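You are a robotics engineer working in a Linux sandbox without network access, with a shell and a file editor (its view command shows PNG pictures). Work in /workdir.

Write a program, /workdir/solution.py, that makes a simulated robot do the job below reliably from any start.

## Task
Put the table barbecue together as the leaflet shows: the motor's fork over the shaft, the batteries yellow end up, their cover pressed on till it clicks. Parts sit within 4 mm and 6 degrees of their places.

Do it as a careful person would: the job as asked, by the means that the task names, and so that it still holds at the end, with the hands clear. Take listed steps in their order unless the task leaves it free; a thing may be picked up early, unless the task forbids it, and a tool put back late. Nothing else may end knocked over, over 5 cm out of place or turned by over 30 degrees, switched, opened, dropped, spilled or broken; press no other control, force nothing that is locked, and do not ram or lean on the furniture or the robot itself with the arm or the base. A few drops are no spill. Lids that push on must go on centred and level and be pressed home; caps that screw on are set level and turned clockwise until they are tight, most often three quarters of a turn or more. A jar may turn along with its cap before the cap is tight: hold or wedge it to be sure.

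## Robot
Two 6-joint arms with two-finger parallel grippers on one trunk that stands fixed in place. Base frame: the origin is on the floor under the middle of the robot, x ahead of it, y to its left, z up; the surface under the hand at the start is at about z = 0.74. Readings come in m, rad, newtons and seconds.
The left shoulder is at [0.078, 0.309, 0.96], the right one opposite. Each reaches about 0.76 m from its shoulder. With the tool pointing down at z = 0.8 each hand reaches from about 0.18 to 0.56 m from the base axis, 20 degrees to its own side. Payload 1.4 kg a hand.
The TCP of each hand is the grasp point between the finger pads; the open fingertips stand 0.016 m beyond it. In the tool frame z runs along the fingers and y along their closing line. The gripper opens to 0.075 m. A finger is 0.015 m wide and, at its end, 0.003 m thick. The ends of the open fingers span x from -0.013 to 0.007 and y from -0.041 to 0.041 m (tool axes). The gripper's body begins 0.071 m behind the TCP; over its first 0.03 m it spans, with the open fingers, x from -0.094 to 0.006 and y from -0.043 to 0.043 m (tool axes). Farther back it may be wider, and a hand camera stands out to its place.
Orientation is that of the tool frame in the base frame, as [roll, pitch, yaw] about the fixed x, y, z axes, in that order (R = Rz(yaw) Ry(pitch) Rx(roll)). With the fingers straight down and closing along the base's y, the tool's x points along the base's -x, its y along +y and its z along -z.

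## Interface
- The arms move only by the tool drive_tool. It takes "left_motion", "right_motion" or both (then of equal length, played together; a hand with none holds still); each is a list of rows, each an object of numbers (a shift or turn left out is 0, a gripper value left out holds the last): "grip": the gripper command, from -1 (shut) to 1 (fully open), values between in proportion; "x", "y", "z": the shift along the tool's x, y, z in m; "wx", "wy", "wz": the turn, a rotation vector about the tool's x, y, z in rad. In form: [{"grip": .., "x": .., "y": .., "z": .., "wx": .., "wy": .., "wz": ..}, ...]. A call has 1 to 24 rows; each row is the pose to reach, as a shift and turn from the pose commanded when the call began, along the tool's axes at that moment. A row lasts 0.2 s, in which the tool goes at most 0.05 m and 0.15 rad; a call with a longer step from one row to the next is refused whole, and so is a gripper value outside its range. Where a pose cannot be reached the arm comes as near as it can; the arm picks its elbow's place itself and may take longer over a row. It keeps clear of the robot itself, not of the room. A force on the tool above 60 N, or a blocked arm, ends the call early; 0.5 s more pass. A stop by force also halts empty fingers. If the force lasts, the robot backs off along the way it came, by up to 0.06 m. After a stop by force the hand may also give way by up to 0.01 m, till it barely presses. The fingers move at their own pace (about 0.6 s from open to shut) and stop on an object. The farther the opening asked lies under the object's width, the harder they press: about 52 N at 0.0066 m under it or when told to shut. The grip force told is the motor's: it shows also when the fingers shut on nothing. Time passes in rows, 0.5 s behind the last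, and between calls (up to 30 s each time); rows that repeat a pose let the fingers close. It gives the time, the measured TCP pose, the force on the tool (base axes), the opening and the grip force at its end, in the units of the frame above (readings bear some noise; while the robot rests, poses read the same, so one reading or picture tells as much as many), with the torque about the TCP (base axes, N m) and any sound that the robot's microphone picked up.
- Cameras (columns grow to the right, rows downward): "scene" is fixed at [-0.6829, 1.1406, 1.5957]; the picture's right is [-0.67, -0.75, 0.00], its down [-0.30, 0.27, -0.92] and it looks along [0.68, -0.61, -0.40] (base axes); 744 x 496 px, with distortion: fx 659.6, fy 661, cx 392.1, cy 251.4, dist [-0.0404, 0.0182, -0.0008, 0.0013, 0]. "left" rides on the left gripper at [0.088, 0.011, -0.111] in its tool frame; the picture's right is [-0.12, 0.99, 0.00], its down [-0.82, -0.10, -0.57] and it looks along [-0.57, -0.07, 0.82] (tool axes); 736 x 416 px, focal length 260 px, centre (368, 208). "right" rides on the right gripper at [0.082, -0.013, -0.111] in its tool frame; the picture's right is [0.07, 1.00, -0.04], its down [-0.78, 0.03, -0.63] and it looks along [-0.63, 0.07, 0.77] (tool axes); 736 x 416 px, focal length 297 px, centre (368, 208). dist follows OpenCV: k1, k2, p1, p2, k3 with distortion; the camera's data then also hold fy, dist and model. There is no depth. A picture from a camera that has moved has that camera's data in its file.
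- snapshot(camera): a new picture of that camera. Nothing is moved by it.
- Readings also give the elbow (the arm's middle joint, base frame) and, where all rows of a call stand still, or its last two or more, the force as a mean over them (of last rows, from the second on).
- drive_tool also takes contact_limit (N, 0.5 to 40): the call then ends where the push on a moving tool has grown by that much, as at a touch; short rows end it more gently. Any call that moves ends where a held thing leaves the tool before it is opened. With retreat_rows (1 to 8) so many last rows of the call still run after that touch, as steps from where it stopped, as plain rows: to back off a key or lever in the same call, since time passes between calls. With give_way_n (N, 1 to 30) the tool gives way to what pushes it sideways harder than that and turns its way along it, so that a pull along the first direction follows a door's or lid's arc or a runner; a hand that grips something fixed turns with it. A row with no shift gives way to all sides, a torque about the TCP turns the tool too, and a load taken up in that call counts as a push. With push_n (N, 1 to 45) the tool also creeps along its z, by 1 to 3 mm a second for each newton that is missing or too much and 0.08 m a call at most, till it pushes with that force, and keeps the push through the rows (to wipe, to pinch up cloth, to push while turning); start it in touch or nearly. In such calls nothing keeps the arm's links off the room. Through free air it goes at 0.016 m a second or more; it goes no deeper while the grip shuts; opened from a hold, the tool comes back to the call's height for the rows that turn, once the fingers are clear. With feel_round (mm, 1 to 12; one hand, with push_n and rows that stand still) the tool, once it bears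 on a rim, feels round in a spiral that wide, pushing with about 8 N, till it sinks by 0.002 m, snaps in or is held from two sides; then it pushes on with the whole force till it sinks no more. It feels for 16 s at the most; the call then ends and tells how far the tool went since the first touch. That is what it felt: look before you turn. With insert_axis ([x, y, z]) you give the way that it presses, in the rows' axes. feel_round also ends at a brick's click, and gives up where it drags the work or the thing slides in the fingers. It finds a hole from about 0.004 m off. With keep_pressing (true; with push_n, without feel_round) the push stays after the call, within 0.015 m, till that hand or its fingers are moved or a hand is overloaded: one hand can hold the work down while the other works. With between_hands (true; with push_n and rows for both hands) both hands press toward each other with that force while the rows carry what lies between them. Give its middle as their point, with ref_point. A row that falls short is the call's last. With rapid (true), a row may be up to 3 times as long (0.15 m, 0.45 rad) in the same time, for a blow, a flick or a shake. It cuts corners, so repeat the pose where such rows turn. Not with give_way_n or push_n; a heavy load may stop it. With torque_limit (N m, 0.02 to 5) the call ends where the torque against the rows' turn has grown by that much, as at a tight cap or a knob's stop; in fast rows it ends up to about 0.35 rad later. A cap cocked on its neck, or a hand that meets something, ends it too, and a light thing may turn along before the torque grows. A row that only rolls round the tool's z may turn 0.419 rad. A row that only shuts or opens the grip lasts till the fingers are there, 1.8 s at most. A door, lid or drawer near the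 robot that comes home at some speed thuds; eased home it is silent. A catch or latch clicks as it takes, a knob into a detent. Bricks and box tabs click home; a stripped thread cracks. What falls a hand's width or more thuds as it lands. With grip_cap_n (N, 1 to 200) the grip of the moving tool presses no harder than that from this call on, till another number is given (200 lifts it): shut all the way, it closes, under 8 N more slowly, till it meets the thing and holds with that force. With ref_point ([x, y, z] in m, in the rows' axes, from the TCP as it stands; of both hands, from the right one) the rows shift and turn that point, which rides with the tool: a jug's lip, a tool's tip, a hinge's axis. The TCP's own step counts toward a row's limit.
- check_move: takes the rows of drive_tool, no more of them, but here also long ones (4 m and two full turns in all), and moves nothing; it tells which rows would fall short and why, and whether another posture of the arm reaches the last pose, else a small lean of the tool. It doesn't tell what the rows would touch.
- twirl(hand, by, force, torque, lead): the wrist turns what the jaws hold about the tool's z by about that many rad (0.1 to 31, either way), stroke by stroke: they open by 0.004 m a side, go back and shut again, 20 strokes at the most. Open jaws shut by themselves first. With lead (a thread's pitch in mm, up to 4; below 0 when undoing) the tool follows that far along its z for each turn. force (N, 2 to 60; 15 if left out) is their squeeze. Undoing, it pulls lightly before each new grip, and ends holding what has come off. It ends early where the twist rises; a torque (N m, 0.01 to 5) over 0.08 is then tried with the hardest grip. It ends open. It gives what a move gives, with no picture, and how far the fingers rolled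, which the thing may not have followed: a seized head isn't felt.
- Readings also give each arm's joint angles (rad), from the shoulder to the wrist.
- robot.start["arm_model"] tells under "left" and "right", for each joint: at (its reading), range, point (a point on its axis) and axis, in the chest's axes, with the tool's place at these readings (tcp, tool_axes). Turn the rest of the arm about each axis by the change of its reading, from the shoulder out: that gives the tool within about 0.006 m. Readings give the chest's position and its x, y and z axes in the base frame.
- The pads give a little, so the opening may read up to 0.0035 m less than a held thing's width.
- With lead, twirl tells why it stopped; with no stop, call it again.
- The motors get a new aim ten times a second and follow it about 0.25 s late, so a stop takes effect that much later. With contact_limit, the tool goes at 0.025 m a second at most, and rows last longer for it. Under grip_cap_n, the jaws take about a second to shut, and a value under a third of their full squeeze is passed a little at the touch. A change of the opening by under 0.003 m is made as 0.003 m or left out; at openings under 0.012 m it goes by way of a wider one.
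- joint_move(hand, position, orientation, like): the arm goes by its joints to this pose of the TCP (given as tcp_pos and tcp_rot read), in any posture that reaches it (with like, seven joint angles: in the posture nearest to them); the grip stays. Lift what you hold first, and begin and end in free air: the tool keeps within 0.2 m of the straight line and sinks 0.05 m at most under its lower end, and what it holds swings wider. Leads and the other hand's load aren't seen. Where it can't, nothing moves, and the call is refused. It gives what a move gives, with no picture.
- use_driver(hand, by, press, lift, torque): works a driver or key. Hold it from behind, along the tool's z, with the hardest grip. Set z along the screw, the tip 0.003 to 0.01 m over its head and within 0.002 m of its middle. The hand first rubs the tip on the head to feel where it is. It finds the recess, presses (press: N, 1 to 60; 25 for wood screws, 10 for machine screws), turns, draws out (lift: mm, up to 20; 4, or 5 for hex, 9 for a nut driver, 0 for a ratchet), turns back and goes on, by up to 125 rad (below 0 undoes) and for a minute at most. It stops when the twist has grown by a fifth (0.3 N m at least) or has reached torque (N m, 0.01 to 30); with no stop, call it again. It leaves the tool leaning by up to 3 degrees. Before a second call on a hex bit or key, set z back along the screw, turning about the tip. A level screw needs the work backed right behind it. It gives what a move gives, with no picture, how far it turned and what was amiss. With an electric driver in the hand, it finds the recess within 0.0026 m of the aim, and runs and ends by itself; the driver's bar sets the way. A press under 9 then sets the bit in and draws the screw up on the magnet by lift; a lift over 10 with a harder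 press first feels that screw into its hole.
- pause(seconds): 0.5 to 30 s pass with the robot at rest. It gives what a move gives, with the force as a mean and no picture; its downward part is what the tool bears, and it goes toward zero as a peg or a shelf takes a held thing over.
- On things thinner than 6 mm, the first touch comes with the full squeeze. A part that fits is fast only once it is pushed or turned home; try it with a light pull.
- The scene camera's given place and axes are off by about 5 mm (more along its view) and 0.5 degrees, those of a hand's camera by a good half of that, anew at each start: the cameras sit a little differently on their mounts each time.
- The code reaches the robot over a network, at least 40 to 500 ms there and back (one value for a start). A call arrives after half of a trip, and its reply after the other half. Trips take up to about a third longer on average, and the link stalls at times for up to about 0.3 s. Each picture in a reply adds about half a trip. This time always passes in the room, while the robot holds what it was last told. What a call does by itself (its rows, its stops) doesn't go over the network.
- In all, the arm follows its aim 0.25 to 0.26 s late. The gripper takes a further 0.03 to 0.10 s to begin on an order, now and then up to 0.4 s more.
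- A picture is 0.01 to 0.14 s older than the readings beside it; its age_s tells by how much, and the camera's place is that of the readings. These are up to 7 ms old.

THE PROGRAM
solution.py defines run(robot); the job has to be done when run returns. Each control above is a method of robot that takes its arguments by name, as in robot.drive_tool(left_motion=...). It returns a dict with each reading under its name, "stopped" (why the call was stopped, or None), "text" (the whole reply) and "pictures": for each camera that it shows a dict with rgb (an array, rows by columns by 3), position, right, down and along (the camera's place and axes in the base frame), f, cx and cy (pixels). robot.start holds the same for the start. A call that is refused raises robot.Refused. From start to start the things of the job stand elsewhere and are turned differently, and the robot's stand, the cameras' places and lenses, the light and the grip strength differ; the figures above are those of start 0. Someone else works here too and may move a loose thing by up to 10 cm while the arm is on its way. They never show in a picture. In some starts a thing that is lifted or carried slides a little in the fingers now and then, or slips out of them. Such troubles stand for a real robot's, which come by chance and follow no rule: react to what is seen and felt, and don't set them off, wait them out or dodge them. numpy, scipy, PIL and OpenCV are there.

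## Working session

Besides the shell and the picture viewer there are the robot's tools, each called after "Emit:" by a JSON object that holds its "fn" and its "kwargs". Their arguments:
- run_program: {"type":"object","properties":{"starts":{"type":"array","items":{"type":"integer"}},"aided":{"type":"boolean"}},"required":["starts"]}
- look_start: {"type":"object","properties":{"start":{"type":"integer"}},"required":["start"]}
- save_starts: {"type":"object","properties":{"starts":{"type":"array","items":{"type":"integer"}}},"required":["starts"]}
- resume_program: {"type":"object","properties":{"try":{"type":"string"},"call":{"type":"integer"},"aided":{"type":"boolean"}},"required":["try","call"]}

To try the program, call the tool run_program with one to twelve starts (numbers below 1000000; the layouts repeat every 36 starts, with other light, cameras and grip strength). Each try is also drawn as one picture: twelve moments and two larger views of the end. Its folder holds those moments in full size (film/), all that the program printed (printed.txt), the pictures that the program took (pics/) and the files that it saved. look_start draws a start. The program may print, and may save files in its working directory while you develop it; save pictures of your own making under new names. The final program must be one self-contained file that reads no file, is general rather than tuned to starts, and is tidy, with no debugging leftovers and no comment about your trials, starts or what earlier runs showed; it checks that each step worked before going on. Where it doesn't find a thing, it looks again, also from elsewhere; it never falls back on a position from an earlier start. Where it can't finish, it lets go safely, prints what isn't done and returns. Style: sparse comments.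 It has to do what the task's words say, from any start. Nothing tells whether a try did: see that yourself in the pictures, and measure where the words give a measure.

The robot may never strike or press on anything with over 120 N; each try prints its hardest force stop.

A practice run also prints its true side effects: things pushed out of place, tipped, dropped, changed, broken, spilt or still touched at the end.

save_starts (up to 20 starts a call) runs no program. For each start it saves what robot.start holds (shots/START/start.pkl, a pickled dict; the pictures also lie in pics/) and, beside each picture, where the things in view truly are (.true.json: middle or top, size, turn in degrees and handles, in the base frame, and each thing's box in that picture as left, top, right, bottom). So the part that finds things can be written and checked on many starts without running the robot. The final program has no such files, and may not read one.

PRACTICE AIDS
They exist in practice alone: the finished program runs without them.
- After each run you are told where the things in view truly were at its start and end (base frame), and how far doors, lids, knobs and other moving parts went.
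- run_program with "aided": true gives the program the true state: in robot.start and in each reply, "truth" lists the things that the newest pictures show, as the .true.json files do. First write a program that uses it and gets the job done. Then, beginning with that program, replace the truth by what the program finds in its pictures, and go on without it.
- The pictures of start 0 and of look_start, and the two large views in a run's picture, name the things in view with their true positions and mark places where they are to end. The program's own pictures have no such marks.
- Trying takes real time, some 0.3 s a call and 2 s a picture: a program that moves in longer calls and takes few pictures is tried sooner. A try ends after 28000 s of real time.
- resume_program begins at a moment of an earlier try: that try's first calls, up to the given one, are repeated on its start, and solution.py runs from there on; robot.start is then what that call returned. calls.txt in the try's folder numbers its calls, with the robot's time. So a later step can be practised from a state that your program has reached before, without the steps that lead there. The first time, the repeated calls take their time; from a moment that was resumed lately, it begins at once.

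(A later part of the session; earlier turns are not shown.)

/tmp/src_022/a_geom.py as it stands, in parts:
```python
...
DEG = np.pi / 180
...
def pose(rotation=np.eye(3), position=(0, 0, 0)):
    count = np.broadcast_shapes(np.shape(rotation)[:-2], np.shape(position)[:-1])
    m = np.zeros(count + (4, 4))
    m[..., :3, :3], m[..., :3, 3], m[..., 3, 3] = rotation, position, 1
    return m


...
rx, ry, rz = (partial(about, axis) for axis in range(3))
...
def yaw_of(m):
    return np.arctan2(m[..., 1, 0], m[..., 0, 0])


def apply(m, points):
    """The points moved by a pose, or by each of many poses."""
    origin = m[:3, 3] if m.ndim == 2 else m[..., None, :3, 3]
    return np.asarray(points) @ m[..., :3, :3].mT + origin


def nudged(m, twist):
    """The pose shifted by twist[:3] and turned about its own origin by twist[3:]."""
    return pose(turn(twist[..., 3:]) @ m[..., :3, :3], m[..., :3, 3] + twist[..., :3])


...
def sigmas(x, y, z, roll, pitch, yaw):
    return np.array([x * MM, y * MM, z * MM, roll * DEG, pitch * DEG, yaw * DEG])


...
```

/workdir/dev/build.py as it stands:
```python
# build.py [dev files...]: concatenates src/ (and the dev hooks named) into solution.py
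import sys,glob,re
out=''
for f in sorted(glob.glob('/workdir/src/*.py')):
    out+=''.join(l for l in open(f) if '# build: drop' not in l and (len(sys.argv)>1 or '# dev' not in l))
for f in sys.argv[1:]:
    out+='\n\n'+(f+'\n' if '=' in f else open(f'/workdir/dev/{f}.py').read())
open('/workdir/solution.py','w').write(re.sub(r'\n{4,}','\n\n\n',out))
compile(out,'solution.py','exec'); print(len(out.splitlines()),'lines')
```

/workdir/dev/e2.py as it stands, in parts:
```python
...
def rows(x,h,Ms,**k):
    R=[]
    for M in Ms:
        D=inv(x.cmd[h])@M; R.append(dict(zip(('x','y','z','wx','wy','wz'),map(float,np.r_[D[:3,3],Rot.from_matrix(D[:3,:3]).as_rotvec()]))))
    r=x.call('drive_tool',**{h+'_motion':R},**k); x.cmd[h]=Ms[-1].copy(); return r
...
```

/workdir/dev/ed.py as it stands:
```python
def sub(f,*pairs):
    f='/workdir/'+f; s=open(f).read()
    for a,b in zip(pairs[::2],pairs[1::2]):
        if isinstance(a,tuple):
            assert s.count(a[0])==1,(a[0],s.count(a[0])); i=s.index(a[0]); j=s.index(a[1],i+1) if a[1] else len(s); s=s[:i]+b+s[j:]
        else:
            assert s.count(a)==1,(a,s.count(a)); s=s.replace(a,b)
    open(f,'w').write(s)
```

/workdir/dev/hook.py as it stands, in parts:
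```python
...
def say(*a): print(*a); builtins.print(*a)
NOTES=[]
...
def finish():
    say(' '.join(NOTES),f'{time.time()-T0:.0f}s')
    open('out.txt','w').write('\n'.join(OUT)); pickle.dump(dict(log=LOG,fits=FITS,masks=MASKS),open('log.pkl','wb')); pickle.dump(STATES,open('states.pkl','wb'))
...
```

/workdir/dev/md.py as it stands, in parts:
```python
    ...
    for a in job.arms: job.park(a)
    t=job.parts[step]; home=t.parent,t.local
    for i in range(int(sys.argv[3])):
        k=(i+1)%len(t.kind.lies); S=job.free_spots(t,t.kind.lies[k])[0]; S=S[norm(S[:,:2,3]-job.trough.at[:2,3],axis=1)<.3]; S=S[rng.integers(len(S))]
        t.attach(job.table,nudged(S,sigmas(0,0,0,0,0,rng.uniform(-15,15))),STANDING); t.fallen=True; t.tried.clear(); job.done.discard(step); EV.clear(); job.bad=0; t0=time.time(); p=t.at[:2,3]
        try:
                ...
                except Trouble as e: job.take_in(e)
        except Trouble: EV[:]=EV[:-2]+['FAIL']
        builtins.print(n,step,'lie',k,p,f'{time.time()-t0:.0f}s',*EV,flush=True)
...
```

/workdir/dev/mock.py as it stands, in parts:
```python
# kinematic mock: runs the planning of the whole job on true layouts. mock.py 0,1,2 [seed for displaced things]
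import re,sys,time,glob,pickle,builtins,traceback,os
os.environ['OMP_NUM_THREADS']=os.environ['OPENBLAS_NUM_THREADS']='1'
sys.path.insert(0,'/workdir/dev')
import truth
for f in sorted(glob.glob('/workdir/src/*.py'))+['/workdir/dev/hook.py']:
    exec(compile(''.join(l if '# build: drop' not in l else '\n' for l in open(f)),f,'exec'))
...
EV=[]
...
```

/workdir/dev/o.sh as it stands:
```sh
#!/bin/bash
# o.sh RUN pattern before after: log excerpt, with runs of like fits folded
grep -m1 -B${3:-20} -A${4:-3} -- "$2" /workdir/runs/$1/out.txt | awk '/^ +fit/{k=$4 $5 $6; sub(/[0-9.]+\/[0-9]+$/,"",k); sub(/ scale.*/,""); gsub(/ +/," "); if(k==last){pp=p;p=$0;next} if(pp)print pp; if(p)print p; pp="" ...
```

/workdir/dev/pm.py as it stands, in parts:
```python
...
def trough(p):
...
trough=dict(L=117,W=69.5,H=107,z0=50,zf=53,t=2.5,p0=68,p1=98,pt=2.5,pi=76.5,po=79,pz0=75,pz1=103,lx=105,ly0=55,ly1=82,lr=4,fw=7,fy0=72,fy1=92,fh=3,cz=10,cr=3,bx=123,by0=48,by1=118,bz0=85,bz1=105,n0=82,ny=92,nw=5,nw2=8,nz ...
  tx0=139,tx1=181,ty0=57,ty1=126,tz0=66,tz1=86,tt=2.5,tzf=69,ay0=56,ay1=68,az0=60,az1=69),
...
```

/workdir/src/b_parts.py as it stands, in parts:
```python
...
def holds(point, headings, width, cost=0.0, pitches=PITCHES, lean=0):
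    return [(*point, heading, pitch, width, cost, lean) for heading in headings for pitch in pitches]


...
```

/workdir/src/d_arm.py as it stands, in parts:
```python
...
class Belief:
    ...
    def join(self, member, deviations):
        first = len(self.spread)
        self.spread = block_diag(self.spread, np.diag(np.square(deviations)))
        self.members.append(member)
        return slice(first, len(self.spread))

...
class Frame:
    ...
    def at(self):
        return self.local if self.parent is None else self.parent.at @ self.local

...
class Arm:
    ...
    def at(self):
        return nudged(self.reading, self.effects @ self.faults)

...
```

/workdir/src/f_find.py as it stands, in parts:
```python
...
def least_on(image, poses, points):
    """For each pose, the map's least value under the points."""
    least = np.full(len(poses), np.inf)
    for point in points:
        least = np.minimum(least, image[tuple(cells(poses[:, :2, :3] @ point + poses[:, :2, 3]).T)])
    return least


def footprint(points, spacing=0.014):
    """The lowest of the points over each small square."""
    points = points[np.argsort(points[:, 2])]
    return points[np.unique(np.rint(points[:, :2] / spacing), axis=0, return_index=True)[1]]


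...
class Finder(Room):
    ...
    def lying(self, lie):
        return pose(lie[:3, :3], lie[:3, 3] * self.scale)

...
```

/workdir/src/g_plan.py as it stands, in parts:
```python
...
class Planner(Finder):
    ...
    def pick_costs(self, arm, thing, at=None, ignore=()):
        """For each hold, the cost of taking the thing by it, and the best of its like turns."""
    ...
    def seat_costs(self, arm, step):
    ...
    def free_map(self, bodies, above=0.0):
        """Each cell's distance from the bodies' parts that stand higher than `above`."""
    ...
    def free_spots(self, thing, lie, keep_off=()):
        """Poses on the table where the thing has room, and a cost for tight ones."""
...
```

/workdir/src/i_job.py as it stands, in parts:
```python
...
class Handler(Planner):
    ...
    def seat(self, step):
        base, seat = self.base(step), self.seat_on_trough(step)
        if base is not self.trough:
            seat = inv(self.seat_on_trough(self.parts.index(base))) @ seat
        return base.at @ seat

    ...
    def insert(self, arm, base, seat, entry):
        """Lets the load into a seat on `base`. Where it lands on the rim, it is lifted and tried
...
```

```bash
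cd /workdir && python - <<'E'
import sys; sys.path.insert(0,'/workdir/dev')
from ed import sub
sub('dev/md.py',"home=t.parent,t.local","line=np.linspace(t.at[:2,3],job.seat(step)[:2,3],10); job.bring_trough=lambda s:False",
"S=job.free_spots(t,t.kind.lies[k])[0]; S=S[norm(S[:,:2,3]-job.trough.at[:2,3],axis=1)<.3]; S=S[rng.integers(len(S))]",
"lie=job.lying(t.kind.lies[k]); S=pose(rz(rng.uniform(0,7,20000)),np.c_[np.tile(line,(2000,1))+rng.normal(size=(20000,2))*np.linspace(.01,.2,20000)[:,None],np.full(20000,job.level)]); S=S[(least_on(job.free_map([x.body for x in job.things if x is not t]),S,footprint(apply(lie,t.kind.shape.probes)))>.008)&(S[:,0,3]>.22)][0]@lie",
"nudged(S,sigmas(0,0,0,0,0,rng.uniform(-15,15)))","S","job.bad=0; t0","job.bad=2; t0","EV[:]=EV[:-2]+['FAIL']","EV.append('FAIL %s %s'%([np.isfinite(job.pick_costs(a,t)[0]).sum().item() for a in job.arms],[np.isfinite(job.seat_costs(a,step)[t.kind.holds.rows[:,6]>4.4]).sum().item() for a in job.arms]))","p=t.at[:2,3]","p=t.at[:2,3],round(yaw_of(S@inv(lie))/DEG)","k,p,","k,*p,")
E
(timeout 500 python dev/md.py 12 1,2,3,5 4 > /tmp/l1 2>&1 &  timeout 500 python dev/md.py 9 4,7,8,14 5 > /tmp/l2 2>&1; wait; cat /tmp/l1 /tmp/l2 | sed 's/no hand can bring the .* to its seat/nohand/')
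```

```text
12 1 lie 0 [ 0.53 -0.18] 0 1s <nohand> FAIL [0, 0] [0, 0]
12 1 lie 0 [ 0.51 -0.17] 17 1s <nohand> FAIL [0, 0] [0, 0]
12 1 lie 0 [ 0.51 -0.25] 126 1s <nohand> FAIL [0, 6] [0, 0]
12 1 lie 0 [ 0.51 -0.24] 142 1s <nohand> FAIL [0, 6] [0, 0]
12 2 lie 0 [0.29 0.04] -157 1s <nohand> FAIL [4, 4] [0, 0]
12 2 lie 0 [0.28 0.08] 10 1s <nohand> FAIL [4, 4] [0, 0]
12 2 lie 0 [0.35 0.06] -171 1s <nohand> FAIL [6, 4] [0, 0]
12 2 lie 0 [0.29 0.04] -135 1s <nohand> FAIL [4, 4] [0, 0]
12 3 lie 0 [ 0.34 -0.36] -7 5s <nohand> FAIL [0, 0] [0, 5]
12 3 lie 0 [ 0.35 -0.37] -174 5s <nohand> FAIL [0, 0] [0, 5]
12 3 lie 0 [ 0.36 -0.36] -4 5s <nohand> FAIL [0, 0] [0, 5]
12 3 lie 0 [ 0.33 -0.36] -177 5s <nohand> FAIL [0, 0] [0, 5]
12 5 lie 1 [ 0.5  -0.31] 110 61s (baR0*) (baL32*) baR0
12 5 lie 2 [ 0.52 -0.29] -15 11s <nohand> FAIL [0, 6] [0, 0]
12 5 lie 0 [ 0.5 -0.3] 14 1s baR0
12 5 lie 1 [ 0.49 -0.31] 23 43s (baR15*) (baL32*) baR0
9 4 lie 1 [ 0.29 -0.22] -118 4s <nohand> FAIL [0, 0] [0, 7]
9 4 lie 2 [ 0.29 -0.23] -98 4s <nohand> FAIL [0, 6] [0, 7]
9 4 lie 3 [ 0.27 -0.23] 9 5s <nohand> FAIL [0, 7] [0, 7]
9 4 lie 4 [ 0.26 -0.21] 78 13s (moR30*) (moR15*) (moR38) moR0
9 4 lie 5 [ 0.28 -0.21] 17 4s <nohand> FAIL [0, 0] [0, 7]
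9 7 lie 1 [ 0.63 -0.38] 102 3s (coR30*) coL32*
9 7 lie 2 [ 0.64 -0.4 ] -41 3s <nohand> FAIL [0, 0] [1, 22]
9 7 lie 0 [ 0.64 -0.39] 103 0s coR40
9 7 lie 1 [ 0.63 -0.37] 81 3s (coR30*) coL32*
9 7 lie 2 [ 0.64 -0.38] -75 2s <nohand> FAIL [0, 0] [1, 22]
9 8 lie 0 [ 0.25 -0.1 ] -72 1s spR30
9 8 lie 0 [ 0.23 -0.03] -80 1s spL16
9 8 lie 0 [0.3  0.04] -133 1s spR12
9 8 lie 0 [ 0.22 -0.08] -43 4s <nohand> FAIL [0, 0] [7, 14]
9 8 lie 0 [ 0.25 -0.09] 113 5s spR19
9 14 lie 1 [ 0.44 -0.46] 4 3s <nohand> FAIL [0, 0] [0, 0]
9 14 lie 0 [ 0.41 -0.49] 19 1s guR20
9 14 lie 1 [ 0.4  -0.47] 18 3s <nohand> FAIL [0, 0] [0, 0]
9 14 lie 0 [ 0.41 -0.48] 3 1s guR20
9 14 lie 1 [ 0.41 -0.47] -10 3s <nohand> FAIL [0, 0] [0, 0]
```

```bash
cd /workdir && python - <<'E'
import sys; sys.path.insert(0,'/workdir/dev')
from ed import sub
sub('dev/hook.py',"    say(' '.join(NOTES),","    import re\n    say(re.sub(r'(spit:[lr]\\d+@-?\\d+ ){6}','SP ',' '.join(NOTES)).replace(' is not where it should be',' LOST').replace('[the ','[')[:900],")
E
python dev/build.py hook r0
```

```text
2559 lines
```

Emit:
{"fn": "run_program", "kwargs": {"starts": [39,42,44,45,46,47,48,49,54,55], "aided": true}}

```text
start 39: the program ran to its end; ended at 1020 s after 649 calls; force stops 0; side effects: none; picture: runs/023_start39/film.png
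truly, at the start (base frame, m): barbecue trough middle [0.632, -0.027, 0.816], turned -179.0 degrees; charcoal grate middle [0.366, 0.049, 0.762], turned -91.0 degrees; notched spit rest middle [0.424, -0.299, 0.771], turned 5.0 degrees; notched spit rest middle [0.421, -0.257, 0.771], turned 5.0 degrees; brass worm shaft middle [0.49, -0.377, 0.756], turned -8.0 degrees; red spit motor middle [0.382, -0.125, 0.767], turned -82.0 degrees; blue battery middle [0.511, -0.5, 0.759], turned 148.0 degrees; blue battery middle [0.734, -0.401, 0.759], turned 175.0 degrees; cogged spit middle [0.482, 0.448, 0.758], turned -98.0 degrees; cogged spit middle [0.476, 0.402, 0.758], turned -98.0 degrees; cogged spit middle [0.469, 0.356, 0.758], turned -98.0 degrees; cogged spit middle [0.463, 0.31, 0.758], turned -98.0 degrees; cogged spit middle [0.456, 0.264, 0.758], turned -98.0 degrees; cogged spit middle [0.45, 0.218, 0.758], turned -98.0 degrees; red cog guard middle [0.425, -0.436, 0.747], turned -2.0 degrees; battery cover middle [0.601, -0.271, 0.749], turned 99.0 degrees
truly, at the end (base frame, m): barbecue trough middle [0.426, 0.021, 0.816], turned -167.0 degrees; charcoal grate middle [0.445, 0.049, 0.811], turned 13.0 degrees; notched spit rest middle [0.429, 0.121, 0.85], turned 13.0 degrees; notched spit rest middle [0.463, -0.025, 0.85], turned 13.0 degrees; brass worm shaft middle [0.47, -0.045, 0.846], turned 13.0 degrees; red spit motor middle [0.316, -0.08, 0.84], turned -167.0 degrees; cogged spit middle [0.532, 0.104, 0.868], turned -167.0 degrees; cogged spit middle [0.495, 0.095, 0.868], turned -167.0 degrees; cogged spit middle [0.457, 0.086, 0.868], turned -167.0 degrees; cogged spit middle [0.418, 0.08, 0.868], turned -167.0 degrees; cogged spit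 middle [0.381, 0.07, 0.868], turned -167.0 degrees; cogged spit middle [0.343, 0.062, 0.868], turned -167.0 degrees; red cog guard middle [0.472, -0.062, 0.899], turned 13.0 degrees; battery cover middle [0.31, -0.081, 0.88], turned -167.0 degrees; shaft block middle [0.49, -0.376, 0.746], turned -98.0 degrees; slotted block middle [0.423, -0.279, 0.746], turned -85.0 degrees
drag:r10/21>0 [trough LOST #36] found[88 52  0  0  0  4] drag:l3/21>-5 drag:l5/19>-4 aside grate:l2@0 grate:r21@60 x c c c drag:r14/14>-167 ? grate:l15@20 c rest:r37@20 ? rest:r39@40 slid1 shaft:r80@10 motor:r23@-15 battery:r79@0 battery:r206@52 cover:r15@20 press34! spit:l2@0 spit:l3@10 spit:l4@20 spit:l5@30 spit:l6@40 ? guard:r114@20 The barbecue is put together. 1708s

start 42: the program ran to its end; ended at 568 s after 278 calls; force stops 0; side effects: none; picture: runs/023_start42/film.png
truly, at the start (base frame, m): barbecue trough middle [0.611, 0.019, 0.814], turned -94.0 degrees; charcoal grate middle [0.376, 0.017, 0.759], turned -78.0 degrees; notched spit rest middle [0.442, -0.272, 0.768], turned -12.0 degrees; notched spit rest middle [0.451, -0.23, 0.768], turned -12.0 degrees; brass worm shaft middle [0.469, -0.362, 0.753], turned -177.0 degrees; red spit motor middle [0.651, -0.267, 0.764], turned 51.0 degrees; blue battery middle [0.497, -0.519, 0.755], turned 80.0 degrees; blue battery middle [0.612, -0.511, 0.755], turned 69.0 degrees; cogged spit middle [0.511, 0.504, 0.755], turned -96.0 degrees; cogged spit middle [0.506, 0.458, 0.755], turned -96.0 degrees; cogged spit middle [0.501, 0.41, 0.755], turned -96.0 degrees; cogged spit middle [0.496, 0.363, 0.755], turned -96.0 degrees; cogged spit middle [0.491, 0.316, 0.755], turned -96.0 degrees; cogged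 spit middle [0.486, 0.269, 0.755], turned -96.0 degrees; red cog guard middle [0.495, -0.455, 0.744], turned 11.0 degrees; battery cover middle [0.753, -0.301, 0.746], turned -140.0 degrees
truly, at the end (base frame, m): barbecue trough middle [0.41, 0.021, 0.814], turned -174.0 degrees; charcoal grate middle [0.434, 0.046, 0.808], turned -174.0 degrees; notched spit rest middle [0.442, -0.03, 0.849], turned 6.0 degrees; notched spit rest middle [0.426, 0.123, 0.849], turned 6.0 degrees; brass worm shaft middle [0.559, -0.216, 0.738], turned 138.0 degrees; red spit motor middle [0.651, -0.267, 0.764], turned 51.0 degrees; blue battery middle [0.497, -0.519, 0.755], turned 80.0 degrees; blue battery middle [0.612, -0.511, 0.755], turned 69.0 degrees; cogged spit middle [0.511, 0.504, 0.755], turned -96.0 degrees; cogged spit middle [0.506, 0.458, 0.755], turned -96.0 degrees; cogged spit middle [0.501, 0.41, 0.755], turned -96.0 degrees; cogged spit middle [0.496, 0.363, 0.755], turned -96.0 degrees; cogged spit middle [0.491, 0.316, 0.755], turned -96.0 degrees; cogged spit middle [0.486, 0.269, 0.755], turned -96.0 degrees; red cog guard middle [0.495, -0.455, 0.744], turned 11.0 degrees; battery cover middle [0.753, -0.301, 0.746], turned -140.0 degrees
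grate:l28@40 c c c drag:l10/10>-176 grate:l14@10 c rest:r36@10 ? rest:r39@40 slid4 ? shaft:r79@0 x ? [worm shaft LOST #262] found[ 113 -163 -123    8    2  -46] [no hand can bring the worm shaft to its seat #278] Not done: worm shaft, motor, battery, battery, battery cover, spit, spit, spit, spit, spit, spit, cog guard, the cover's click. 1576s

start 44: the program ran to its end; ended at 1115 s after 629 calls; force stops 0; side effects: none; picture: runs/023_start44/film.png
truly, at the start (base frame, m): barbecue trough middle [0.564, -0.013, 0.83], turned -87.0 degrees; charcoal grate middle [0.368, -0.006, 0.777], turned -85.0 degrees; notched spit rest middle [0.384, -0.308, 0.785], turned -3.0 degrees; notched spit rest middle [0.387, -0.269, 0.785], turned -3.0 degrees; brass worm shaft middle [0.453, -0.374, 0.771], turned 177.0 degrees; red spit motor middle [0.384, -0.201, 0.782], turned 92.0 degrees; blue battery middle [0.711, -0.274, 0.773], turned -58.0 degrees; blue battery middle [0.687, -0.219, 0.773], turned -79.0 degrees; cogged spit middle [0.363, 0.407, 0.773], turned -87.0 degrees; cogged spit middle [0.366, 0.362, 0.773], turned -87.0 degrees; cogged spit middle [0.368, 0.317, 0.773], turned -87.0 degrees; cogged spit middle [0.371, 0.271, 0.773], turned -87.0 degrees; cogged spit middle [0.374, 0.226, 0.773], turned -87.0 degrees; cogged spit middle [0.376, 0.181, 0.773], turned -87.0 degrees; red cog guard middle [0.498, -0.546, 0.762], turned -7.0 degrees; battery cover middle [0.542, -0.462, 0.764], turned -111.0 degrees
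truly, at the end (base frame, m): barbecue trough middle [0.436, 0.001, 0.83], turned -161.0 degrees; charcoal grate middle [0.452, 0.03, 0.824], turned -161.0 degrees; notched spit rest middle [0.428, 0.099, 0.863], turned 19.0 degrees; notched spit rest middle [0.476, -0.039, 0.863], turned 19.0 degrees; brass worm shaft middle [0.486, -0.058, 0.858], turned -161.0 degrees; red spit motor middle [0.34, -0.108, 0.852], turned -161.0 degrees; cogged spit middle [0.53, 0.093, 0.88], turned -160.0 degrees; cogged spit middle [0.494, 0.082, 0.88], turned -161.0 degrees; cogged spit middle [0.458, 0.068, 0.88], turned -161.0 degrees; cogged spit middle [0.423, 0.057, 0.88], turned -161.0 degrees; cogged spit middle [0.387, 0.045, 0.88], turned -161.0 degrees; cogged spit middle [0.352, 0.032, 0.88], turned -161.0 degrees; red cog guard middle [0.49, -0.075, 0.91], turned 19.0 degrees; battery cover middle [0.335, -0.11, 0.892], turned 19.0 degrees; shaft block middle [0.453, -0.373, 0.761], turned -93.0 degrees; slotted block middle [0.385, -0.289, 0.761], turned -93.0 degrees
grate:l28@40 x c c drag:r12/12>-169 grate:l15@20 rest:r37@20 ? rest:r38@30 shaft:r81@20 ? [worm shaft LOST #257] found[-2  0  1  0 -1 -1] ? motor:r35@0 battery:r150@47 battery:r94@40 cover:r15@20 press34! spit:l3@10 spit:l4@20 spit:l5@30 guard:r125@20 x x x x The barbecue is put together. 1769s

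start 45: the program ran to its end; ended at 1499 s after 742 calls; force stops 0; side effects: none; picture: runs/023_start45/film.png
truly, at the start (base frame, m): barbecue trough middle [0.51, -0.062, 0.828], turned -77.0 degrees; charcoal grate middle [0.303, -0.062, 0.776], turned -81.0 degrees; notched spit rest middle [0.361, -0.337, 0.785], turned 5.0 degrees; notched spit rest middle [0.356, -0.293, 0.785], turned 5.0 degrees; brass worm shaft middle [0.4, -0.411, 0.771], turned 7.0 degrees; red spit motor middle [0.268, -0.217, 0.781], turned -77.0 degrees; blue battery middle [0.372, -0.568, 0.773], turned 54.0 degrees; blue battery middle [0.439, -0.533, 0.773], turned -61.0 degrees; cogged spit middle [0.33, 0.354, 0.772], turned -59.0 degrees; cogged spit middle [0.352, 0.316, 0.772], turned -59.0 degrees; cogged spit middle [0.376, 0.277, 0.772], turned -58.0 degrees; cogged spit middle [0.398, 0.239, 0.772], turned -59.0 degrees; cogged spit middle [0.421, 0.2, 0.772], turned -60.0 degrees; cogged spit middle [0.444, 0.162, 0.772], turned -59.0 degrees; red cog guard middle [0.406, -0.477, 0.761], turned -1.0 degrees; battery cover middle [0.628, -0.378, 0.763], turned -100.0 degrees
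truly, at the end (base frame, m): barbecue trough middle [0.396, -0.048, 0.828], turned -136.0 degrees; charcoal grate middle [0.398, -0.016, 0.823], turned 44.0 degrees; notched spit rest middle [0.347, 0.037, 0.861], turned 44.0 degrees; notched spit rest middle [0.448, -0.067, 0.861], turned 44.0 degrees; brass worm shaft middle [0.464, -0.08, 0.857], turned 44.0 degrees; red spit motor middle [0.355, -0.186, 0.851], turned -136.0 degrees; cogged spit middle [0.44, 0.074, 0.878], turned -136.0 degrees; cogged spit middle [0.412, 0.049, 0.878], turned -136.0 degrees; cogged spit middle [0.387, 0.022, 0.878], turned -136.0 degrees; cogged spit middle [0.359, -0.003, 0.878], turned -136.0 degrees; cogged spit middle [0.332, -0.028, 0.878], turned -136.0 degrees; cogged spit middle [0.306, -0.056, 0.878], turned -136.0 degrees; red cog guard middle [0.473, -0.094, 0.908], turned 44.0 degrees; battery cover middle [0.352, -0.189, 0.89], turned -136.0 degrees; shaft block middle [0.4, -0.411, 0.76], turned -83.0 degrees; slotted block middle [0.358, -0.315, 0.76], turned -85.0 degrees
grate:r1@-15 drag:r7/7>-130 ? grate:r14@10 c c c rest:r37@20 rest:r36@10 slid7 shaft:r81@20 ? [worm shaft LOST #238] found[ 0  0  0  0  0 -1] drag:l3/3>-135 [trough was not gripped well #265] drag:l3/3>-135 [trough was not gripped well #276] drag:l3/3>-135 [trough was not gripped well #287] drag:l3/3>-135 [trough was not gripped well #298] drag:l3/3>-136 [trough was not gripped well #308] drag:l3/3>-136 [trough was not gripped well #319] drag:r3/3>-136 grate:r14@10 shaft:r80@10 [worm shaft has moved #381] shaft:r80@10 [worm shaft has moved #383] shaft:r80@10 [worm shaft LOST #385] found[-25 -42  30  12  17   2] motor:r14@10 battery:r46@0 battery:r57@0 ? cover:r5@30 x press34! spit:l26@20 spit:l3@10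 guard:r81@20 The barbecue is put together. 2490s

start 46: the program ran to its end; ended at 832 s after 524 calls; force stops 0; side effects: none; picture: runs/023_start46/film.png
truly, at the start (base frame, m): barbecue trough middle [0.497, 0.003, 0.821], turned -104.0 degrees; charcoal grate middle [0.289, 0.079, 0.766], turned -91.0 degrees; notched spit rest middle [0.41, -0.252, 0.775], turned -5.0 degrees; notched spit rest middle [0.414, -0.209, 0.775], turned -5.0 degrees; brass worm shaft middle [0.362, -0.323, 0.76], turned 171.0 degrees; red spit motor middle [0.262, -0.109, 0.771], turned -111.0 degrees; blue battery middle [0.513, -0.457, 0.762], turned 3.0 degrees; blue battery middle [0.202, -0.246, 0.762], turned -164.0 degrees; cogged spit middle [0.369, 0.543, 0.762], turned -85.0 degrees; cogged spit middle [0.372, 0.496, 0.762], turned -85.0 degrees; cogged spit middle [0.376, 0.45, 0.762], turned -85.0 degrees; cogged spit middle [0.38, 0.402, 0.762], turned -85.0 degrees; cogged spit middle [0.384, 0.355, 0.762], turned -85.0 degrees; cogged spit middle [0.388, 0.308, 0.762], turned -85.0 degrees; red cog guard middle [0.414, -0.392, 0.75], turned -3.0 degrees; battery cover middle [0.589, -0.293, 0.752], turned -43.0 degrees
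truly, at the end (base frame, m): barbecue trough middle [0.351, 0.018, 0.821], turned -113.0 degrees; charcoal grate middle [0.342, 0.05, 0.815], turned 67.0 degrees; notched spit rest middle [0.41, 0.02, 0.856], turned 67.0 degrees; notched spit rest middle [0.27, 0.08, 0.856], turned 66.0 degrees; brass worm shaft middle [0.432, 0.013, 0.851], turned -113.0 degrees; red spit motor middle [0.368, -0.135, 0.845], turned -114.0 degrees; cogged spit middle [0.345, 0.155, 0.874], turned -114.0 degrees; cogged spit middle [0.33, 0.119, 0.874], turned -114.0 degrees; cogged spit middle [0.314, 0.083, 0.874], turned -114.0 degrees; cogged spit middle [0.298, 0.048, 0.874], turned -113.0 degrees; cogged spit middle [0.284, 0.011, 0.874], turned -113.0 degrees; cogged spit middle [0.267, -0.025, 0.874], turned -113.0 degrees; red cog guard middle [0.446, 0.005, 0.905], turned 67.0 degrees; battery cover middle [0.366, -0.14, 0.887], turned -113.0 degrees; spit rack middle [0.417, 0.426, 0.751], turned -85.0 degrees; shaft block middle [0.362, -0.323, 0.749], turned -99.0 degrees
grate:l12@-15 slid7 drag:l9/9>-112 rest:r37@20 slid7 rest:r36@10 slid9 shaft:r81@20 ? motor:r14@10 battery:r24@0 battery:r176@-30 ? cover:r5@30 press34! spit:l2@0 guard:r82@30 x The barbecue is put together. 1540s

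start 47: the program ran to its end; ended at 1572 s after 836 calls; force stops 0; side effects: none; picture: runs/023_start47/film.png
truly, at the start (base frame, m): barbecue trough middle [0.562, -0.117, 0.815], turned -92.0 degrees; charcoal grate middle [0.36, -0.063, 0.761], turned -100.0 degrees; notched spit rest middle [0.416, -0.341, 0.77], turned 15.0 degrees; notched spit rest middle [0.406, -0.303, 0.77], turned 15.0 degrees; brass worm shaft middle [0.378, -0.429, 0.755], turned 178.0 degrees; red spit motor middle [0.373, -0.231, 0.766], turned -113.0 degrees; blue battery middle [0.571, -0.56, 0.757], turned -9.0 degrees; blue battery middle [0.704, -0.233, 0.757], turned 79.0 degrees; cogged spit middle [0.493, 0.359, 0.757], turned -98.0 degrees; cogged spit middle [0.486, 0.313, 0.757], turned -98.0 degrees; cogged spit middle [0.48, 0.266, 0.757], turned -98.0 degrees; cogged spit middle [0.473, 0.221, 0.757], turned -98.0 degrees; cogged spit middle [0.467, 0.175, 0.757], turned -98.0 degrees; cogged spit middle [0.46, 0.129, 0.757], turned -98.0 degrees; red cog guard middle [0.375, -0.573, 0.745], turned -5.0 degrees; battery cover middle [0.614, -0.378, 0.747], turned -99.0 degrees
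truly, at the end (base frame, m): barbecue trough middle [0.376, -0.091, 0.815], turned -166.0 degrees; charcoal grate middle [0.394, -0.062, 0.809], turned -166.0 degrees; notched spit rest middle [0.376, 0.01, 0.849], turned 14.0 degrees; notched spit rest middle [0.414, -0.136, 0.849], turned 14.0 degrees; brass worm shaft middle [0.42, -0.157, 0.845], turned -166.0 degrees; red spit motor middle [0.268, -0.194, 0.838], turned -166.0 degrees; cogged spit middle [0.48, -0.003, 0.867], turned -166.0 degrees; cogged spit middle [0.442, -0.014, 0.867], turned -166.0 degrees; cogged spit middle [0.404, -0.025, 0.867], turned -166.0 degrees; cogged spit middle [0.368, -0.034, 0.867], turned -166.0 degrees; cogged spit middle [0.33, -0.043, 0.867], turned -166.0 degrees; cogged spit middle [0.292, -0.053, 0.867], turned -166.0 degrees; red cog guard middle [0.422, -0.175, 0.897], turned 14.0 degrees; battery cover middle [0.263, -0.196, 0.879], turned 14.0 degrees; shaft block middle [0.378, -0.428, 0.745], turned -92.0 degrees; slotted block middle [0.411, -0.32, 0.745], turned -74.0 degrees
grate:r27@30 slid1 drag:r17/17>-173 drag:r3/3>-165 drag:l3/3>-168 ? [grate LOST #132] found[1 0 0 0 0 0] grate:r14@10 rest:r35@0 rest:r36@10 shaft:r79@0 ? motor:r23@-15 battery:r82@30 [battery LOST #306] found[2 1 0 0 0 0] battery:r82@30 [battery LOST #317] found[  0   0   0   0   0 103] battery:r94@40 battery:r93@30 [battery LOST #360] found[133 328   0   0   0 143] battery:r194@47 [battery LOST #410] found[  49  -46    5  -30   99 -117] pullbattery[ 0.   1.3 -0.6 -1.7  0.3  1.8][-0.09 -0.   -0.  ] aside battery:r351@135 aside battery:l349@105 aside battery:l283@62 battery:r68@0 cover:r16@30 x x press6! spit:l3@10 [spit LOST #652] found[14 -1 32 -1  0  1] spit:l26@20 ? spit:l3@10 spit:l4@20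 spit:l5@30 guard:r68@0 The barbecue is put together. 2352s

start 48: the program did not end by itself; ended at 53 s after 31 calls; force stops 0; side effects: none; picture: runs/023_start48/film.png
truly, at the start (base frame, m): barbecue trough middle [0.622, -0.121, 0.82], turned 19.0 degrees; charcoal grate middle [0.337, -0.003, 0.768], turned -115.0 degrees; notched spit rest middle [0.328, -0.32, 0.776], turned -3.0 degrees; notched spit rest middle [0.33, -0.276, 0.776], turned -3.0 degrees; brass worm shaft middle [0.325, -0.4, 0.762], turned -174.0 degrees; red spit motor middle [0.352, -0.219, 0.772], turned 91.0 degrees; blue battery middle [0.496, -0.307, 0.764], turned -84.0 degrees; blue battery middle [0.582, -0.491, 0.764], turned 108.0 degrees; cogged spit middle [0.441, 0.394, 0.763], turned -96.0 degrees; cogged spit middle [0.436, 0.35, 0.763], turned -96.0 degrees; cogged spit middle [0.432, 0.305, 0.763], turned -96.0 degrees; cogged spit middle [0.427, 0.261, 0.763], turned -96.0 degrees; cogged spit middle [0.422, 0.215, 0.763], turned -96.0 degrees; cogged spit middle [0.418, 0.171, 0.763], turned -96.0 degrees; red cog guard middle [0.335, -0.472, 0.753], turned 8.0 degrees; battery cover middle [0.365, -0.584, 0.754], turned 51.0 degrees
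truly, at the end (base frame, m): barbecue trough middle [0.622, -0.121, 0.82], turned 19.0 degrees; charcoal grate middle [0.337, -0.003, 0.768], turned -115.0 degrees; notched spit rest middle [0.328, -0.32, 0.776], turned -3.0 degrees; notched spit rest middle [0.33, -0.276, 0.776], turned -3.0 degrees; brass worm shaft middle [0.325, -0.4, 0.762], turned -174.0 degrees; red spit motor middle [0.352, -0.219, 0.772], turned 91.0 degrees; blue battery middle [0.496, -0.307, 0.764], turned -84.0 degrees; blue battery middle [0.582, -0.491, 0.764], turned 108.0 degrees; cogged spit middle [0.441, 0.394, 0.763], turned -96.0 degrees; cogged spit middle [0.436, 0.35, 0.763], turned -96.0 degrees; cogged spit middle [0.432, 0.305, 0.763], turned -96.0 degrees; cogged spit middle [0.427, 0.261, 0.763], turned -96.0 degrees; cogged spit middle [0.422, 0.215, 0.763], turned -96.0 degrees; cogged spit middle [0.418, 0.171, 0.763], turned -96.0 degrees; red cog guard middle [0.335, -0.472, 0.753], turned 8.0 degrees; battery cover middle [0.365, -0.584, 0.754], turned 51.0 degrees

start 49: the program ran to its end; ended at 445 s after 175 calls; force stops 0; side effects: none; picture: runs/023_start49/film.png
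truly, at the start (base frame, m): barbecue trough middle [0.735, -0.023, 0.827], turned -3.0 degrees; charcoal grate middle [0.346, -0.022, 0.772], turned -89.0 degrees; notched spit rest middle [0.407, -0.314, 0.781], turned 6.0 degrees; notched spit rest middle [0.402, -0.271, 0.781], turned 6.0 degrees; brass worm shaft middle [0.39, -0.415, 0.766], turned -167.0 degrees; red spit motor middle [0.378, -0.192, 0.777], turned -89.0 degrees; blue battery middle [0.603, -0.277, 0.768], turned 46.0 degrees; blue battery middle [0.506, -0.155, 0.768], turned -12.0 degrees; cogged spit middle [0.356, 0.421, 0.767], turned -82.0 degrees; cogged spit middle [0.363, 0.375, 0.767], turned -82.0 degrees; cogged spit middle [0.37, 0.327, 0.767], turned -82.0 degrees; cogged spit middle [0.377, 0.28, 0.767], turned -81.0 degrees; cogged spit middle [0.383, 0.234, 0.767], turned -82.0 degrees; cogged spit middle [0.39, 0.187, 0.767], turned -82.0 degrees; red cog guard middle [0.488, -0.549, 0.756], turned -8.0 degrees; battery cover middle [0.756, -0.289, 0.758], turned 20.0 degrees
truly, at the end (base frame, m): barbecue trough middle [0.42, 0.009, 0.827], turned -160.0 degrees; charcoal grate middle [0.434, 0.035, 0.821], turned -160.0 degrees; notched spit rest middle [0.407, -0.314, 0.781], turned 6.0 degrees; notched spit rest middle [0.402, -0.271, 0.781], turned 6.0 degrees; brass worm shaft middle [0.39, -0.415, 0.766], turned -167.0 degrees; red spit motor middle [0.378, -0.192, 0.777], turned -89.0 degrees; blue battery middle [0.603, -0.277, 0.768], turned 46.0 degrees; blue battery middle [0.506, -0.155, 0.768], turned -12.0 degrees; cogged spit middle [0.356, 0.421, 0.767], turned -82.0 degrees; cogged spit middle [0.363, 0.375, 0.767], turned -82.0 degrees; cogged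 spit middle [0.37, 0.327, 0.767], turned -82.0 degrees; cogged spit middle [0.377, 0.28, 0.767], turned -81.0 degrees; cogged spit middle [0.383, 0.234, 0.767], turned -82.0 degrees; cogged spit middle [0.39, 0.187, 0.767], turned -82.0 degrees; red cog guard middle [0.488, -0.549, 0.756], turned -8.0 degrees; battery cover middle [0.756, -0.289, 0.758], turned 20.0 degrees
drag:r11/11>-65 grate:l5@30 c c c drag:l15/15>-164 ? [grate LOST #130] found[354 301 -53  -1  -8 178] [no hand can bring the grate to its seat #175] Not done: grate, spit rest, spit rest, worm shaft, motor, battery, battery, battery cover, spit, spit, spit, spit, spit, spit, cog guard, the cover's click. 950s

start 54: the program did not end by itself; ended at 55 s after 31 calls; force stops 0; side effects: none; picture: runs/023_start54/film.png
truly, at the start (base frame, m): barbecue trough middle [0.644, 0.153, 0.818], turned 2.0 degrees; charcoal grate middle [0.406, 0.189, 0.765], turned -86.0 degrees; notched spit rest middle [0.461, -0.148, 0.774], turned 21.0 degrees; notched spit rest middle [0.446, -0.109, 0.774], turned 21.0 degrees; brass worm shaft middle [0.471, -0.22, 0.759], turned -163.0 degrees; red spit motor middle [0.409, -0.003, 0.77], turned 42.0 degrees; blue battery middle [0.607, -0.054, 0.762], turned -34.0 degrees; blue battery middle [0.572, -0.033, 0.762], turned -94.0 degrees; cogged spit middle [0.377, 0.581, 0.761], turned -77.0 degrees; cogged spit middle [0.387, 0.537, 0.761], turned -77.0 degrees; cogged spit middle [0.397, 0.492, 0.761], turned -77.0 degrees; cogged spit middle [0.407, 0.449, 0.761], turned -77.0 degrees; cogged spit middle [0.417, 0.405, 0.761], turned -77.0 degrees; cogged spit middle [0.427, 0.36, 0.761], turned -77.0 degrees; red cog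 guard middle [0.568, -0.336, 0.75], turned 153.0 degrees; battery cover middle [0.727, -0.035, 0.752], turned -111.0 degrees
truly, at the end (base frame, m): barbecue trough middle [0.644, 0.153, 0.818], turned 2.0 degrees; charcoal grate middle [0.406, 0.189, 0.765], turned -86.0 degrees; notched spit rest middle [0.461, -0.148, 0.774], turned 21.0 degrees; notched spit rest middle [0.446, -0.109, 0.774], turned 21.0 degrees; brass worm shaft middle [0.471, -0.22, 0.759], turned -163.0 degrees; red spit motor middle [0.409, -0.003, 0.77], turned 42.0 degrees; blue battery middle [0.607, -0.054, 0.762], turned -34.0 degrees; cogged spit middle [0.377, 0.581, 0.761], turned -77.0 degrees; cogged spit middle [0.387, 0.537, 0.761], turned -77.0 degrees; cogged spit middle [0.397, 0.492, 0.761], turned -77.0 degrees; cogged spit middle [0.407, 0.449, 0.761], turned -77.0 degrees; cogged spit middle [0.417, 0.405, 0.761], turned -77.0 degrees; cogged spit middle [0.427, 0.36, 0.761], turned -77.0 degrees; red cog guard middle [0.568, -0.336, 0.75], turned 153.0 degrees; battery cover middle [0.727, -0.035, 0.752], turned -111.0 degrees; spit rack middle [0.438, 0.479, 0.751], turned -77.0 degrees

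start 55: the program did not end by itself; ended at 52 s after 31 calls; force stops 0; side effects: none; picture: runs/023_start55/film.png
truly, at the start (base frame, m): barbecue trough middle [0.522, -0.062, 0.817], turned -102.0 degrees; charcoal grate middle [0.312, 0.049, 0.765], turned -93.0 degrees; notched spit rest middle [0.393, -0.308, 0.773], turned -9.0 degrees; notched spit rest middle [0.4, -0.264, 0.773], turned -9.0 degrees; brass worm shaft middle [0.357, -0.378, 0.759], turned -180.0 degrees; red spit motor middle [0.244, -0.142, 0.769], turned 59.0 degrees; blue battery middle [0.547, -0.275, 0.761], turned -146.0 degrees; blue battery middle [0.327, -0.153, 0.761], turned -97.0 degrees; cogged spit middle [0.487, 0.441, 0.76], turned -91.0 degrees; cogged spit middle [0.487, 0.396, 0.76], turned -91.0 degrees; cogged spit middle [0.486, 0.351, 0.76], turned -91.0 degrees; cogged spit middle [0.486, 0.306, 0.76], turned -91.0 degrees; cogged spit middle [0.486, 0.261, 0.76], turned -91.0 degrees; cogged spit middle [0.485, 0.216, 0.76], turned -91.0 degrees; red cog guard middle [0.337, -0.496, 0.75], turned 3.0 degrees; battery cover middle [0.702, -0.373, 0.751], turned -108.0 degrees
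truly, at the end (base frame, m): barbecue trough middle [0.522, -0.062, 0.817], turned -102.0 degrees; charcoal grate middle [0.312, 0.049, 0.765], turned -93.0 degrees; notched spit rest middle [0.393, -0.308, 0.773], turned -9.0 degrees; notched spit rest middle [0.4, -0.264, 0.773], turned -9.0 degrees; brass worm shaft middle [0.357, -0.378, 0.759], turned -180.0 degrees; red spit motor middle [0.244, -0.142, 0.769], turned 59.0 degrees; blue battery middle [0.547, -0.275, 0.761], turned -146.0 degrees; blue battery middle [0.327, -0.153, 0.761], turned -97.0 degrees; cogged spit middle [0.487, 0.441, 0.76], turned -91.0 degrees; cogged spit middle [0.487, 0.396, 0.76], turned -91.0 degrees; cogged spit middle [0.486, 0.351, 0.76], turned -91.0 degrees; cogged spit middle [0.486, 0.306, 0.76], turned -91.0 degrees; cogged spit middle [0.486, 0.261, 0.76], turned -91.0 degrees; cogged spit middle [0.485, 0.216, 0.76], turned -91.0 degrees; red cog guard middle [0.337, -0.496, 0.75], turned 3.0 degrees; battery cover middle [0.702, -0.373, 0.751], turned -108.0 degrees
```

```bash
cd /workdir; for s in 48 54 55; do echo == $s; tail -c 400 runs/023_start$s/printed.txt; ls -la --time-style=full-iso runs/023_start$s | awk '{print $7,$9}' | cut -c1-8,19- | tr '\n' ' '; done; echo; for s in 39 42 44 45 46 47 49; do ls -la --time-style=full-iso runs/023_start$s/calls.txt | awk '{print $7,$9}'; done; free -m; cat /sys/fs/cgroup/memory.events /sys/fs/cgroup/memory.max /sys/fs/cgroup/memory.peak 2>/dev/null; dmesg 2>/dev/null | grep -i -E "killed|oom" | tail -4 | cut -c1-200
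```

```text
== 48
  14:26:24 . 14:25:21 .. 00:00:00 calls.txt 14:26:24 film 00:00:00 film.png 14:24:15 pics 14:23:23 printed.txt 14:23:23 solution.py == 54
  14:25:52 . 14:25:21 .. 00:00:00 calls.txt 14:25:51 film 00:00:00 film.png 14:24:19 pics 14:23:24 printed.txt 14:23:24 solution.py == 55
  14:26:31 . 14:25:21 .. 00:00:00 calls.txt 14:26:31 film 00:00:00 film.png 14:25:07 pics 14:24:13 printed.txt 14:24:13 solution.py 
00:00:00.000000000 runs/023_start39/calls.txt
00:00:00.000000000 runs/023_start42/calls.txt
00:00:00.000000000 runs/023_start44/calls.txt
00:00:00.000000000 runs/023_start45/calls.txt
00:00:00.000000000 runs/023_start46/calls.txt
00:00:00.000000000 runs/023_start47/calls.txt
00:00:00.000000000 runs/023_start49/calls.txt
               total        used        free      shared  buff/cache   available
Mem:            3984         289        3778          13          80        3695
Swap:              0           0           0
```

```bash
cd /workdir && dev/o.sh 023_start42 "NOTE shaft" 0 120 | cut -c1-110 | grep -v "cradle" | head -70
```

```text
NOTE shaft:r79@0 225
 fit 473 pic 227 worm shaft 0.58/563 d [-0. -0.4 -0. 0. -0.1 0.6]
 fit 474 pic 227 worm shaft 0.59/563 d [-0. -0.4 0. 0. -0.1 0.6]
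 fit 477 pic 230 worm shaft 0.61/586 d [-0. 0.2 0.1 -0. -0. 0.1]
 fit 478 pic 230 worm shaft 0.61/580 d [-0. 0.3 0.1 -0. -0. 0.1]
 width 0.0126 miss [ 0.73 -0.32 0.9 0.03 -0. 0.11]
 offset [ 0.82 -0.15 -0.04 0.05 -0.06 0.1 ]
 fit 479 pic 233 worm shaft 0.52/389 d [-0.2 -0.2 2.6 0. -0.5 0.3]
STATE 235
 fit 480 pic 237 trough 0.55/2975 d [ 3.3 -1. -0. 0.5 0.4 0.2]
 fit 481 pic 237 trough 0.58/3015 d [ 3.9 -0.6 -0.2 0.5 0.4 0.4]
 fit 482 pic 237 worm shaft 0.46/416 d [-0.4 0.9 -5.1 -0.2 1.8 0. ]
 over [-0. -0.] [-0.22 0.4 22.81 0.28 0.17 -0.08] miss [ 0.24 -0.32 -0.39 -0.26 -0.21 -0.12] [-1.9 -0.4 -0.7]
 fit 483 pic 239 trough 0.57/2991 d [-0.3 0.2 -0.2 0.2 0.2 0.1]
 fit 484 pic 239 trough 0.56/2987 d [-0.2 0.2 -0.2 0.2 0.1 0.1]
 fit 485 pic 239 worm shaft 0.40/429 d [-0.1 1.2 -7.4 -0.1 0.8 -0.1]
 over [-0. -0.] [-0.11 0.52 17.4 0.13 0.04 -0.39] miss [ 0.17 -0.51 -0.83 -0.11 -0.04 -0.4 ] [ 1.4 1.3 -0.3]
 over [-0. -0.] [-0.43 -0.21 14.59 0.04 0.02 0.01] miss [ 0.41 0.27 0.35 -0.04 -0.03 0.01] [ 0.1 0.5 -0.6]
 down 9 [-0.4 1.41 1.35 0.29 0.16 -0.14] [-1.9 -1. 0.4]
 down 5 [-2.38 0.89 3.34 0.39 0.68 -0.24] [-0.8 -0.1 0.5]
NOTE x 244
 over [1.33 0.4 ] [ 1.48 -0.57 17. -0.38 -0.39 0.1 ] miss [-0.23 0.86 -1.32 0.31 0.42 0.15] [2.8 2. 0.2]
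 over [1.33 0.4 ] [ 3.4 0.3 14.34 -0.13 -0.11 -0.11] miss [-2.09 -0.16 0.06 0.11 0.12 -0.09] [ 3.7 2.3 -0.1]
 down 9 [-0.8 1.29 2.14 0.48 -0.08 -0.12] [-0.9 -0.9 -1.6]
 down 5 [-3.57 0.67 3.03 0.45 0.61 -0.35] [0.3 0.6 0.7]
 down 1 [-4.75 0.45 4.13 0.44 0.95 -0.47] [ 0.5 -0.4 2.1]
 down -1 [-5.44 0.63 3.98 0.6 1.19 -0.46] [-1.8 -1.1 1.2]
 fit 486 pic 251 trough 0.54/2812 d [-1.3 -0.9 -1.2 -0.1 0. 0.3]
 fit 487 pic 251 trough 0.54/2820 d [-1.3 -1.1 -1. -0.1 -0. 0.3]
 fit 488 pic 251 worm shaft 0.37/424 d [-0.5 1.2 -6.8 -0.3 2.6 0.2]
 lowered [ 6. -1.3 3.8 -0.7 -1.4 -0.9]
 fit 489 pic 256 trough 0.52/4191 d [ 2.8 0.8 -0.2 0.2 0.1 -0.4]
 fit 490 pic 256 trough 0.53/4118 d [ 2.9 0.8 -0.1 0.2 0.1 -0.3]
 slide [-7. 1. 70.]
 fit 496 pic 256 worm shaft 0.48/301 d [-1.1 0.5 -1.2 -0.1 1.1 0.4]
 end worm shaft [True] [ 0.6 -16.6 -7.2 0. 2. -0.7]
NOTE ? 257
 fit 497 pic 259 trough 0.47/3635 d [-7.5 3.4 -0.8 -0.1 0.2 0.3]
 fit 498 pic 259 trough 0.49/3683 d [-8. 3. -0.5 -0.3 0.3 0.1]
 fit 499 pic 261 trough 0.50/3598 d [-4.4 3. 0.7 0.3 0.1 0.1]
 fit 500 pic 261 trough 0.52/3566 d [-5.4 3.2 0.4 0.5 0. 0.1]
 fit 501 pic 259 worm shaft 0.37/636 d [-1.7 4.2 11.6 0.1 -0.1 -0.1]
 fit 502 pic 259 worm shaft 0.37/638 d [-0.9 3.6 12.5 0. 0.4 0.3]
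 fit 503 pic 261 worm shaft 0.03/406 d [-0.5 0.9 -1.2 -0.1 0.7 0.6]
 fit 504 pic 261 worm shaft 0.01/49 d [ 0.3 2.1 0.4 0.1 -0.5 4.7]
 fit 505 pic 259 worm shaft 0.19/597 d [-2. -3.7 -1.3 -0.1 0.1 0.2]
 fit 506 pic 261 worm shaft 0.00/348 d [-0.6 -0.2 -0.3 -0. 0.1 -0.1]
 fit 507 pic 259 worm shaft 0.37/637 d [-0.1 -0.2 0.4 0. -0. -0. ]
 fit 508 pic 261 worm shaft 0.00/337 d [ 0. 0. 0. 0. -0. 0.]
 fit 509 pic 259 worm shaft 0.37/638 d [-0.1 0. 0.1 -0. 0. 0. ]
 fit 510 pic 261 worm shaft 0.00/484 d [-0. 0.3 -0.1 0. 0. 0.1]
 fit 511 pic 259 worm shaft 0.19/589 d [-1.8 -3.8 -1.5 -0.1 0.2 0. ]
 fit 512 pic 261 worm shaft 0.02/338 d [-0. 0.6 -0.2 0. 0.1 0.4]
 fit 513 pic 259 worm shaft 0.08/588 d [ 1.4 -0.1 -0.3 0. -0.3 0.4]
 slide [-125. -5. -40. -113. -196.]
 fit 515 pic 259 worm shaft 0.37/638 d [ 0. -0.4 0.7 -0. 0.1 0.1]
 fit 516 pic 261 worm shaft 0.00/343 d [ 0.1 0. -0. -0. 0.1 0.1]
 end worm shaft [True, False] [ 1.9 -4.8 12.1 -0. 0.1 -0.1]
NOTE [the worm shaft is not where it should be #262] 262
STATE 261
 find worm shaft [ 540.54 -213.24 735.56] [0.69 0.55 0.67 0.54 0.67 0.55 0.59 0.48] [np.float64(0.23), np.floa
NOTE found[ 113 -163 -123 8 2 -46] 269
 fit 517 pic 266 worm shaft 0.65/381 d [ 0.1 -1.5 2.3 -0.6 -0.7 -0.4]
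 fit 518 pic 268 worm shaft 0.56/194 d [ 0.4 -0.3 -0.8 -0.2 -0.3 -0.2]
 fit 519 pic 270 worm shaft 0.66/661 d [ 3.6 -0.6 -3.1 -0.7 -0.8 -0. ]
 fit 520 pic 272 worm shaft 0.48/462 d [-1.5 -0.2 0.2 -0.3 -0.8 -0.6]
STATE 272
 fit 521 pic 275 trough 0.60/3870 d [-0.6 1.7 -0.2 0.3 -0. -0.2]
 fit 522 pic 275 trough 0.60/3905 d [-0.6 1.6 -0.2 0.3 -0. -0.2]
 fit 523 pic 277 trough 0.64/4302 d [ 0. 0.1 -0.4 -0.2 0. -0.2]
```

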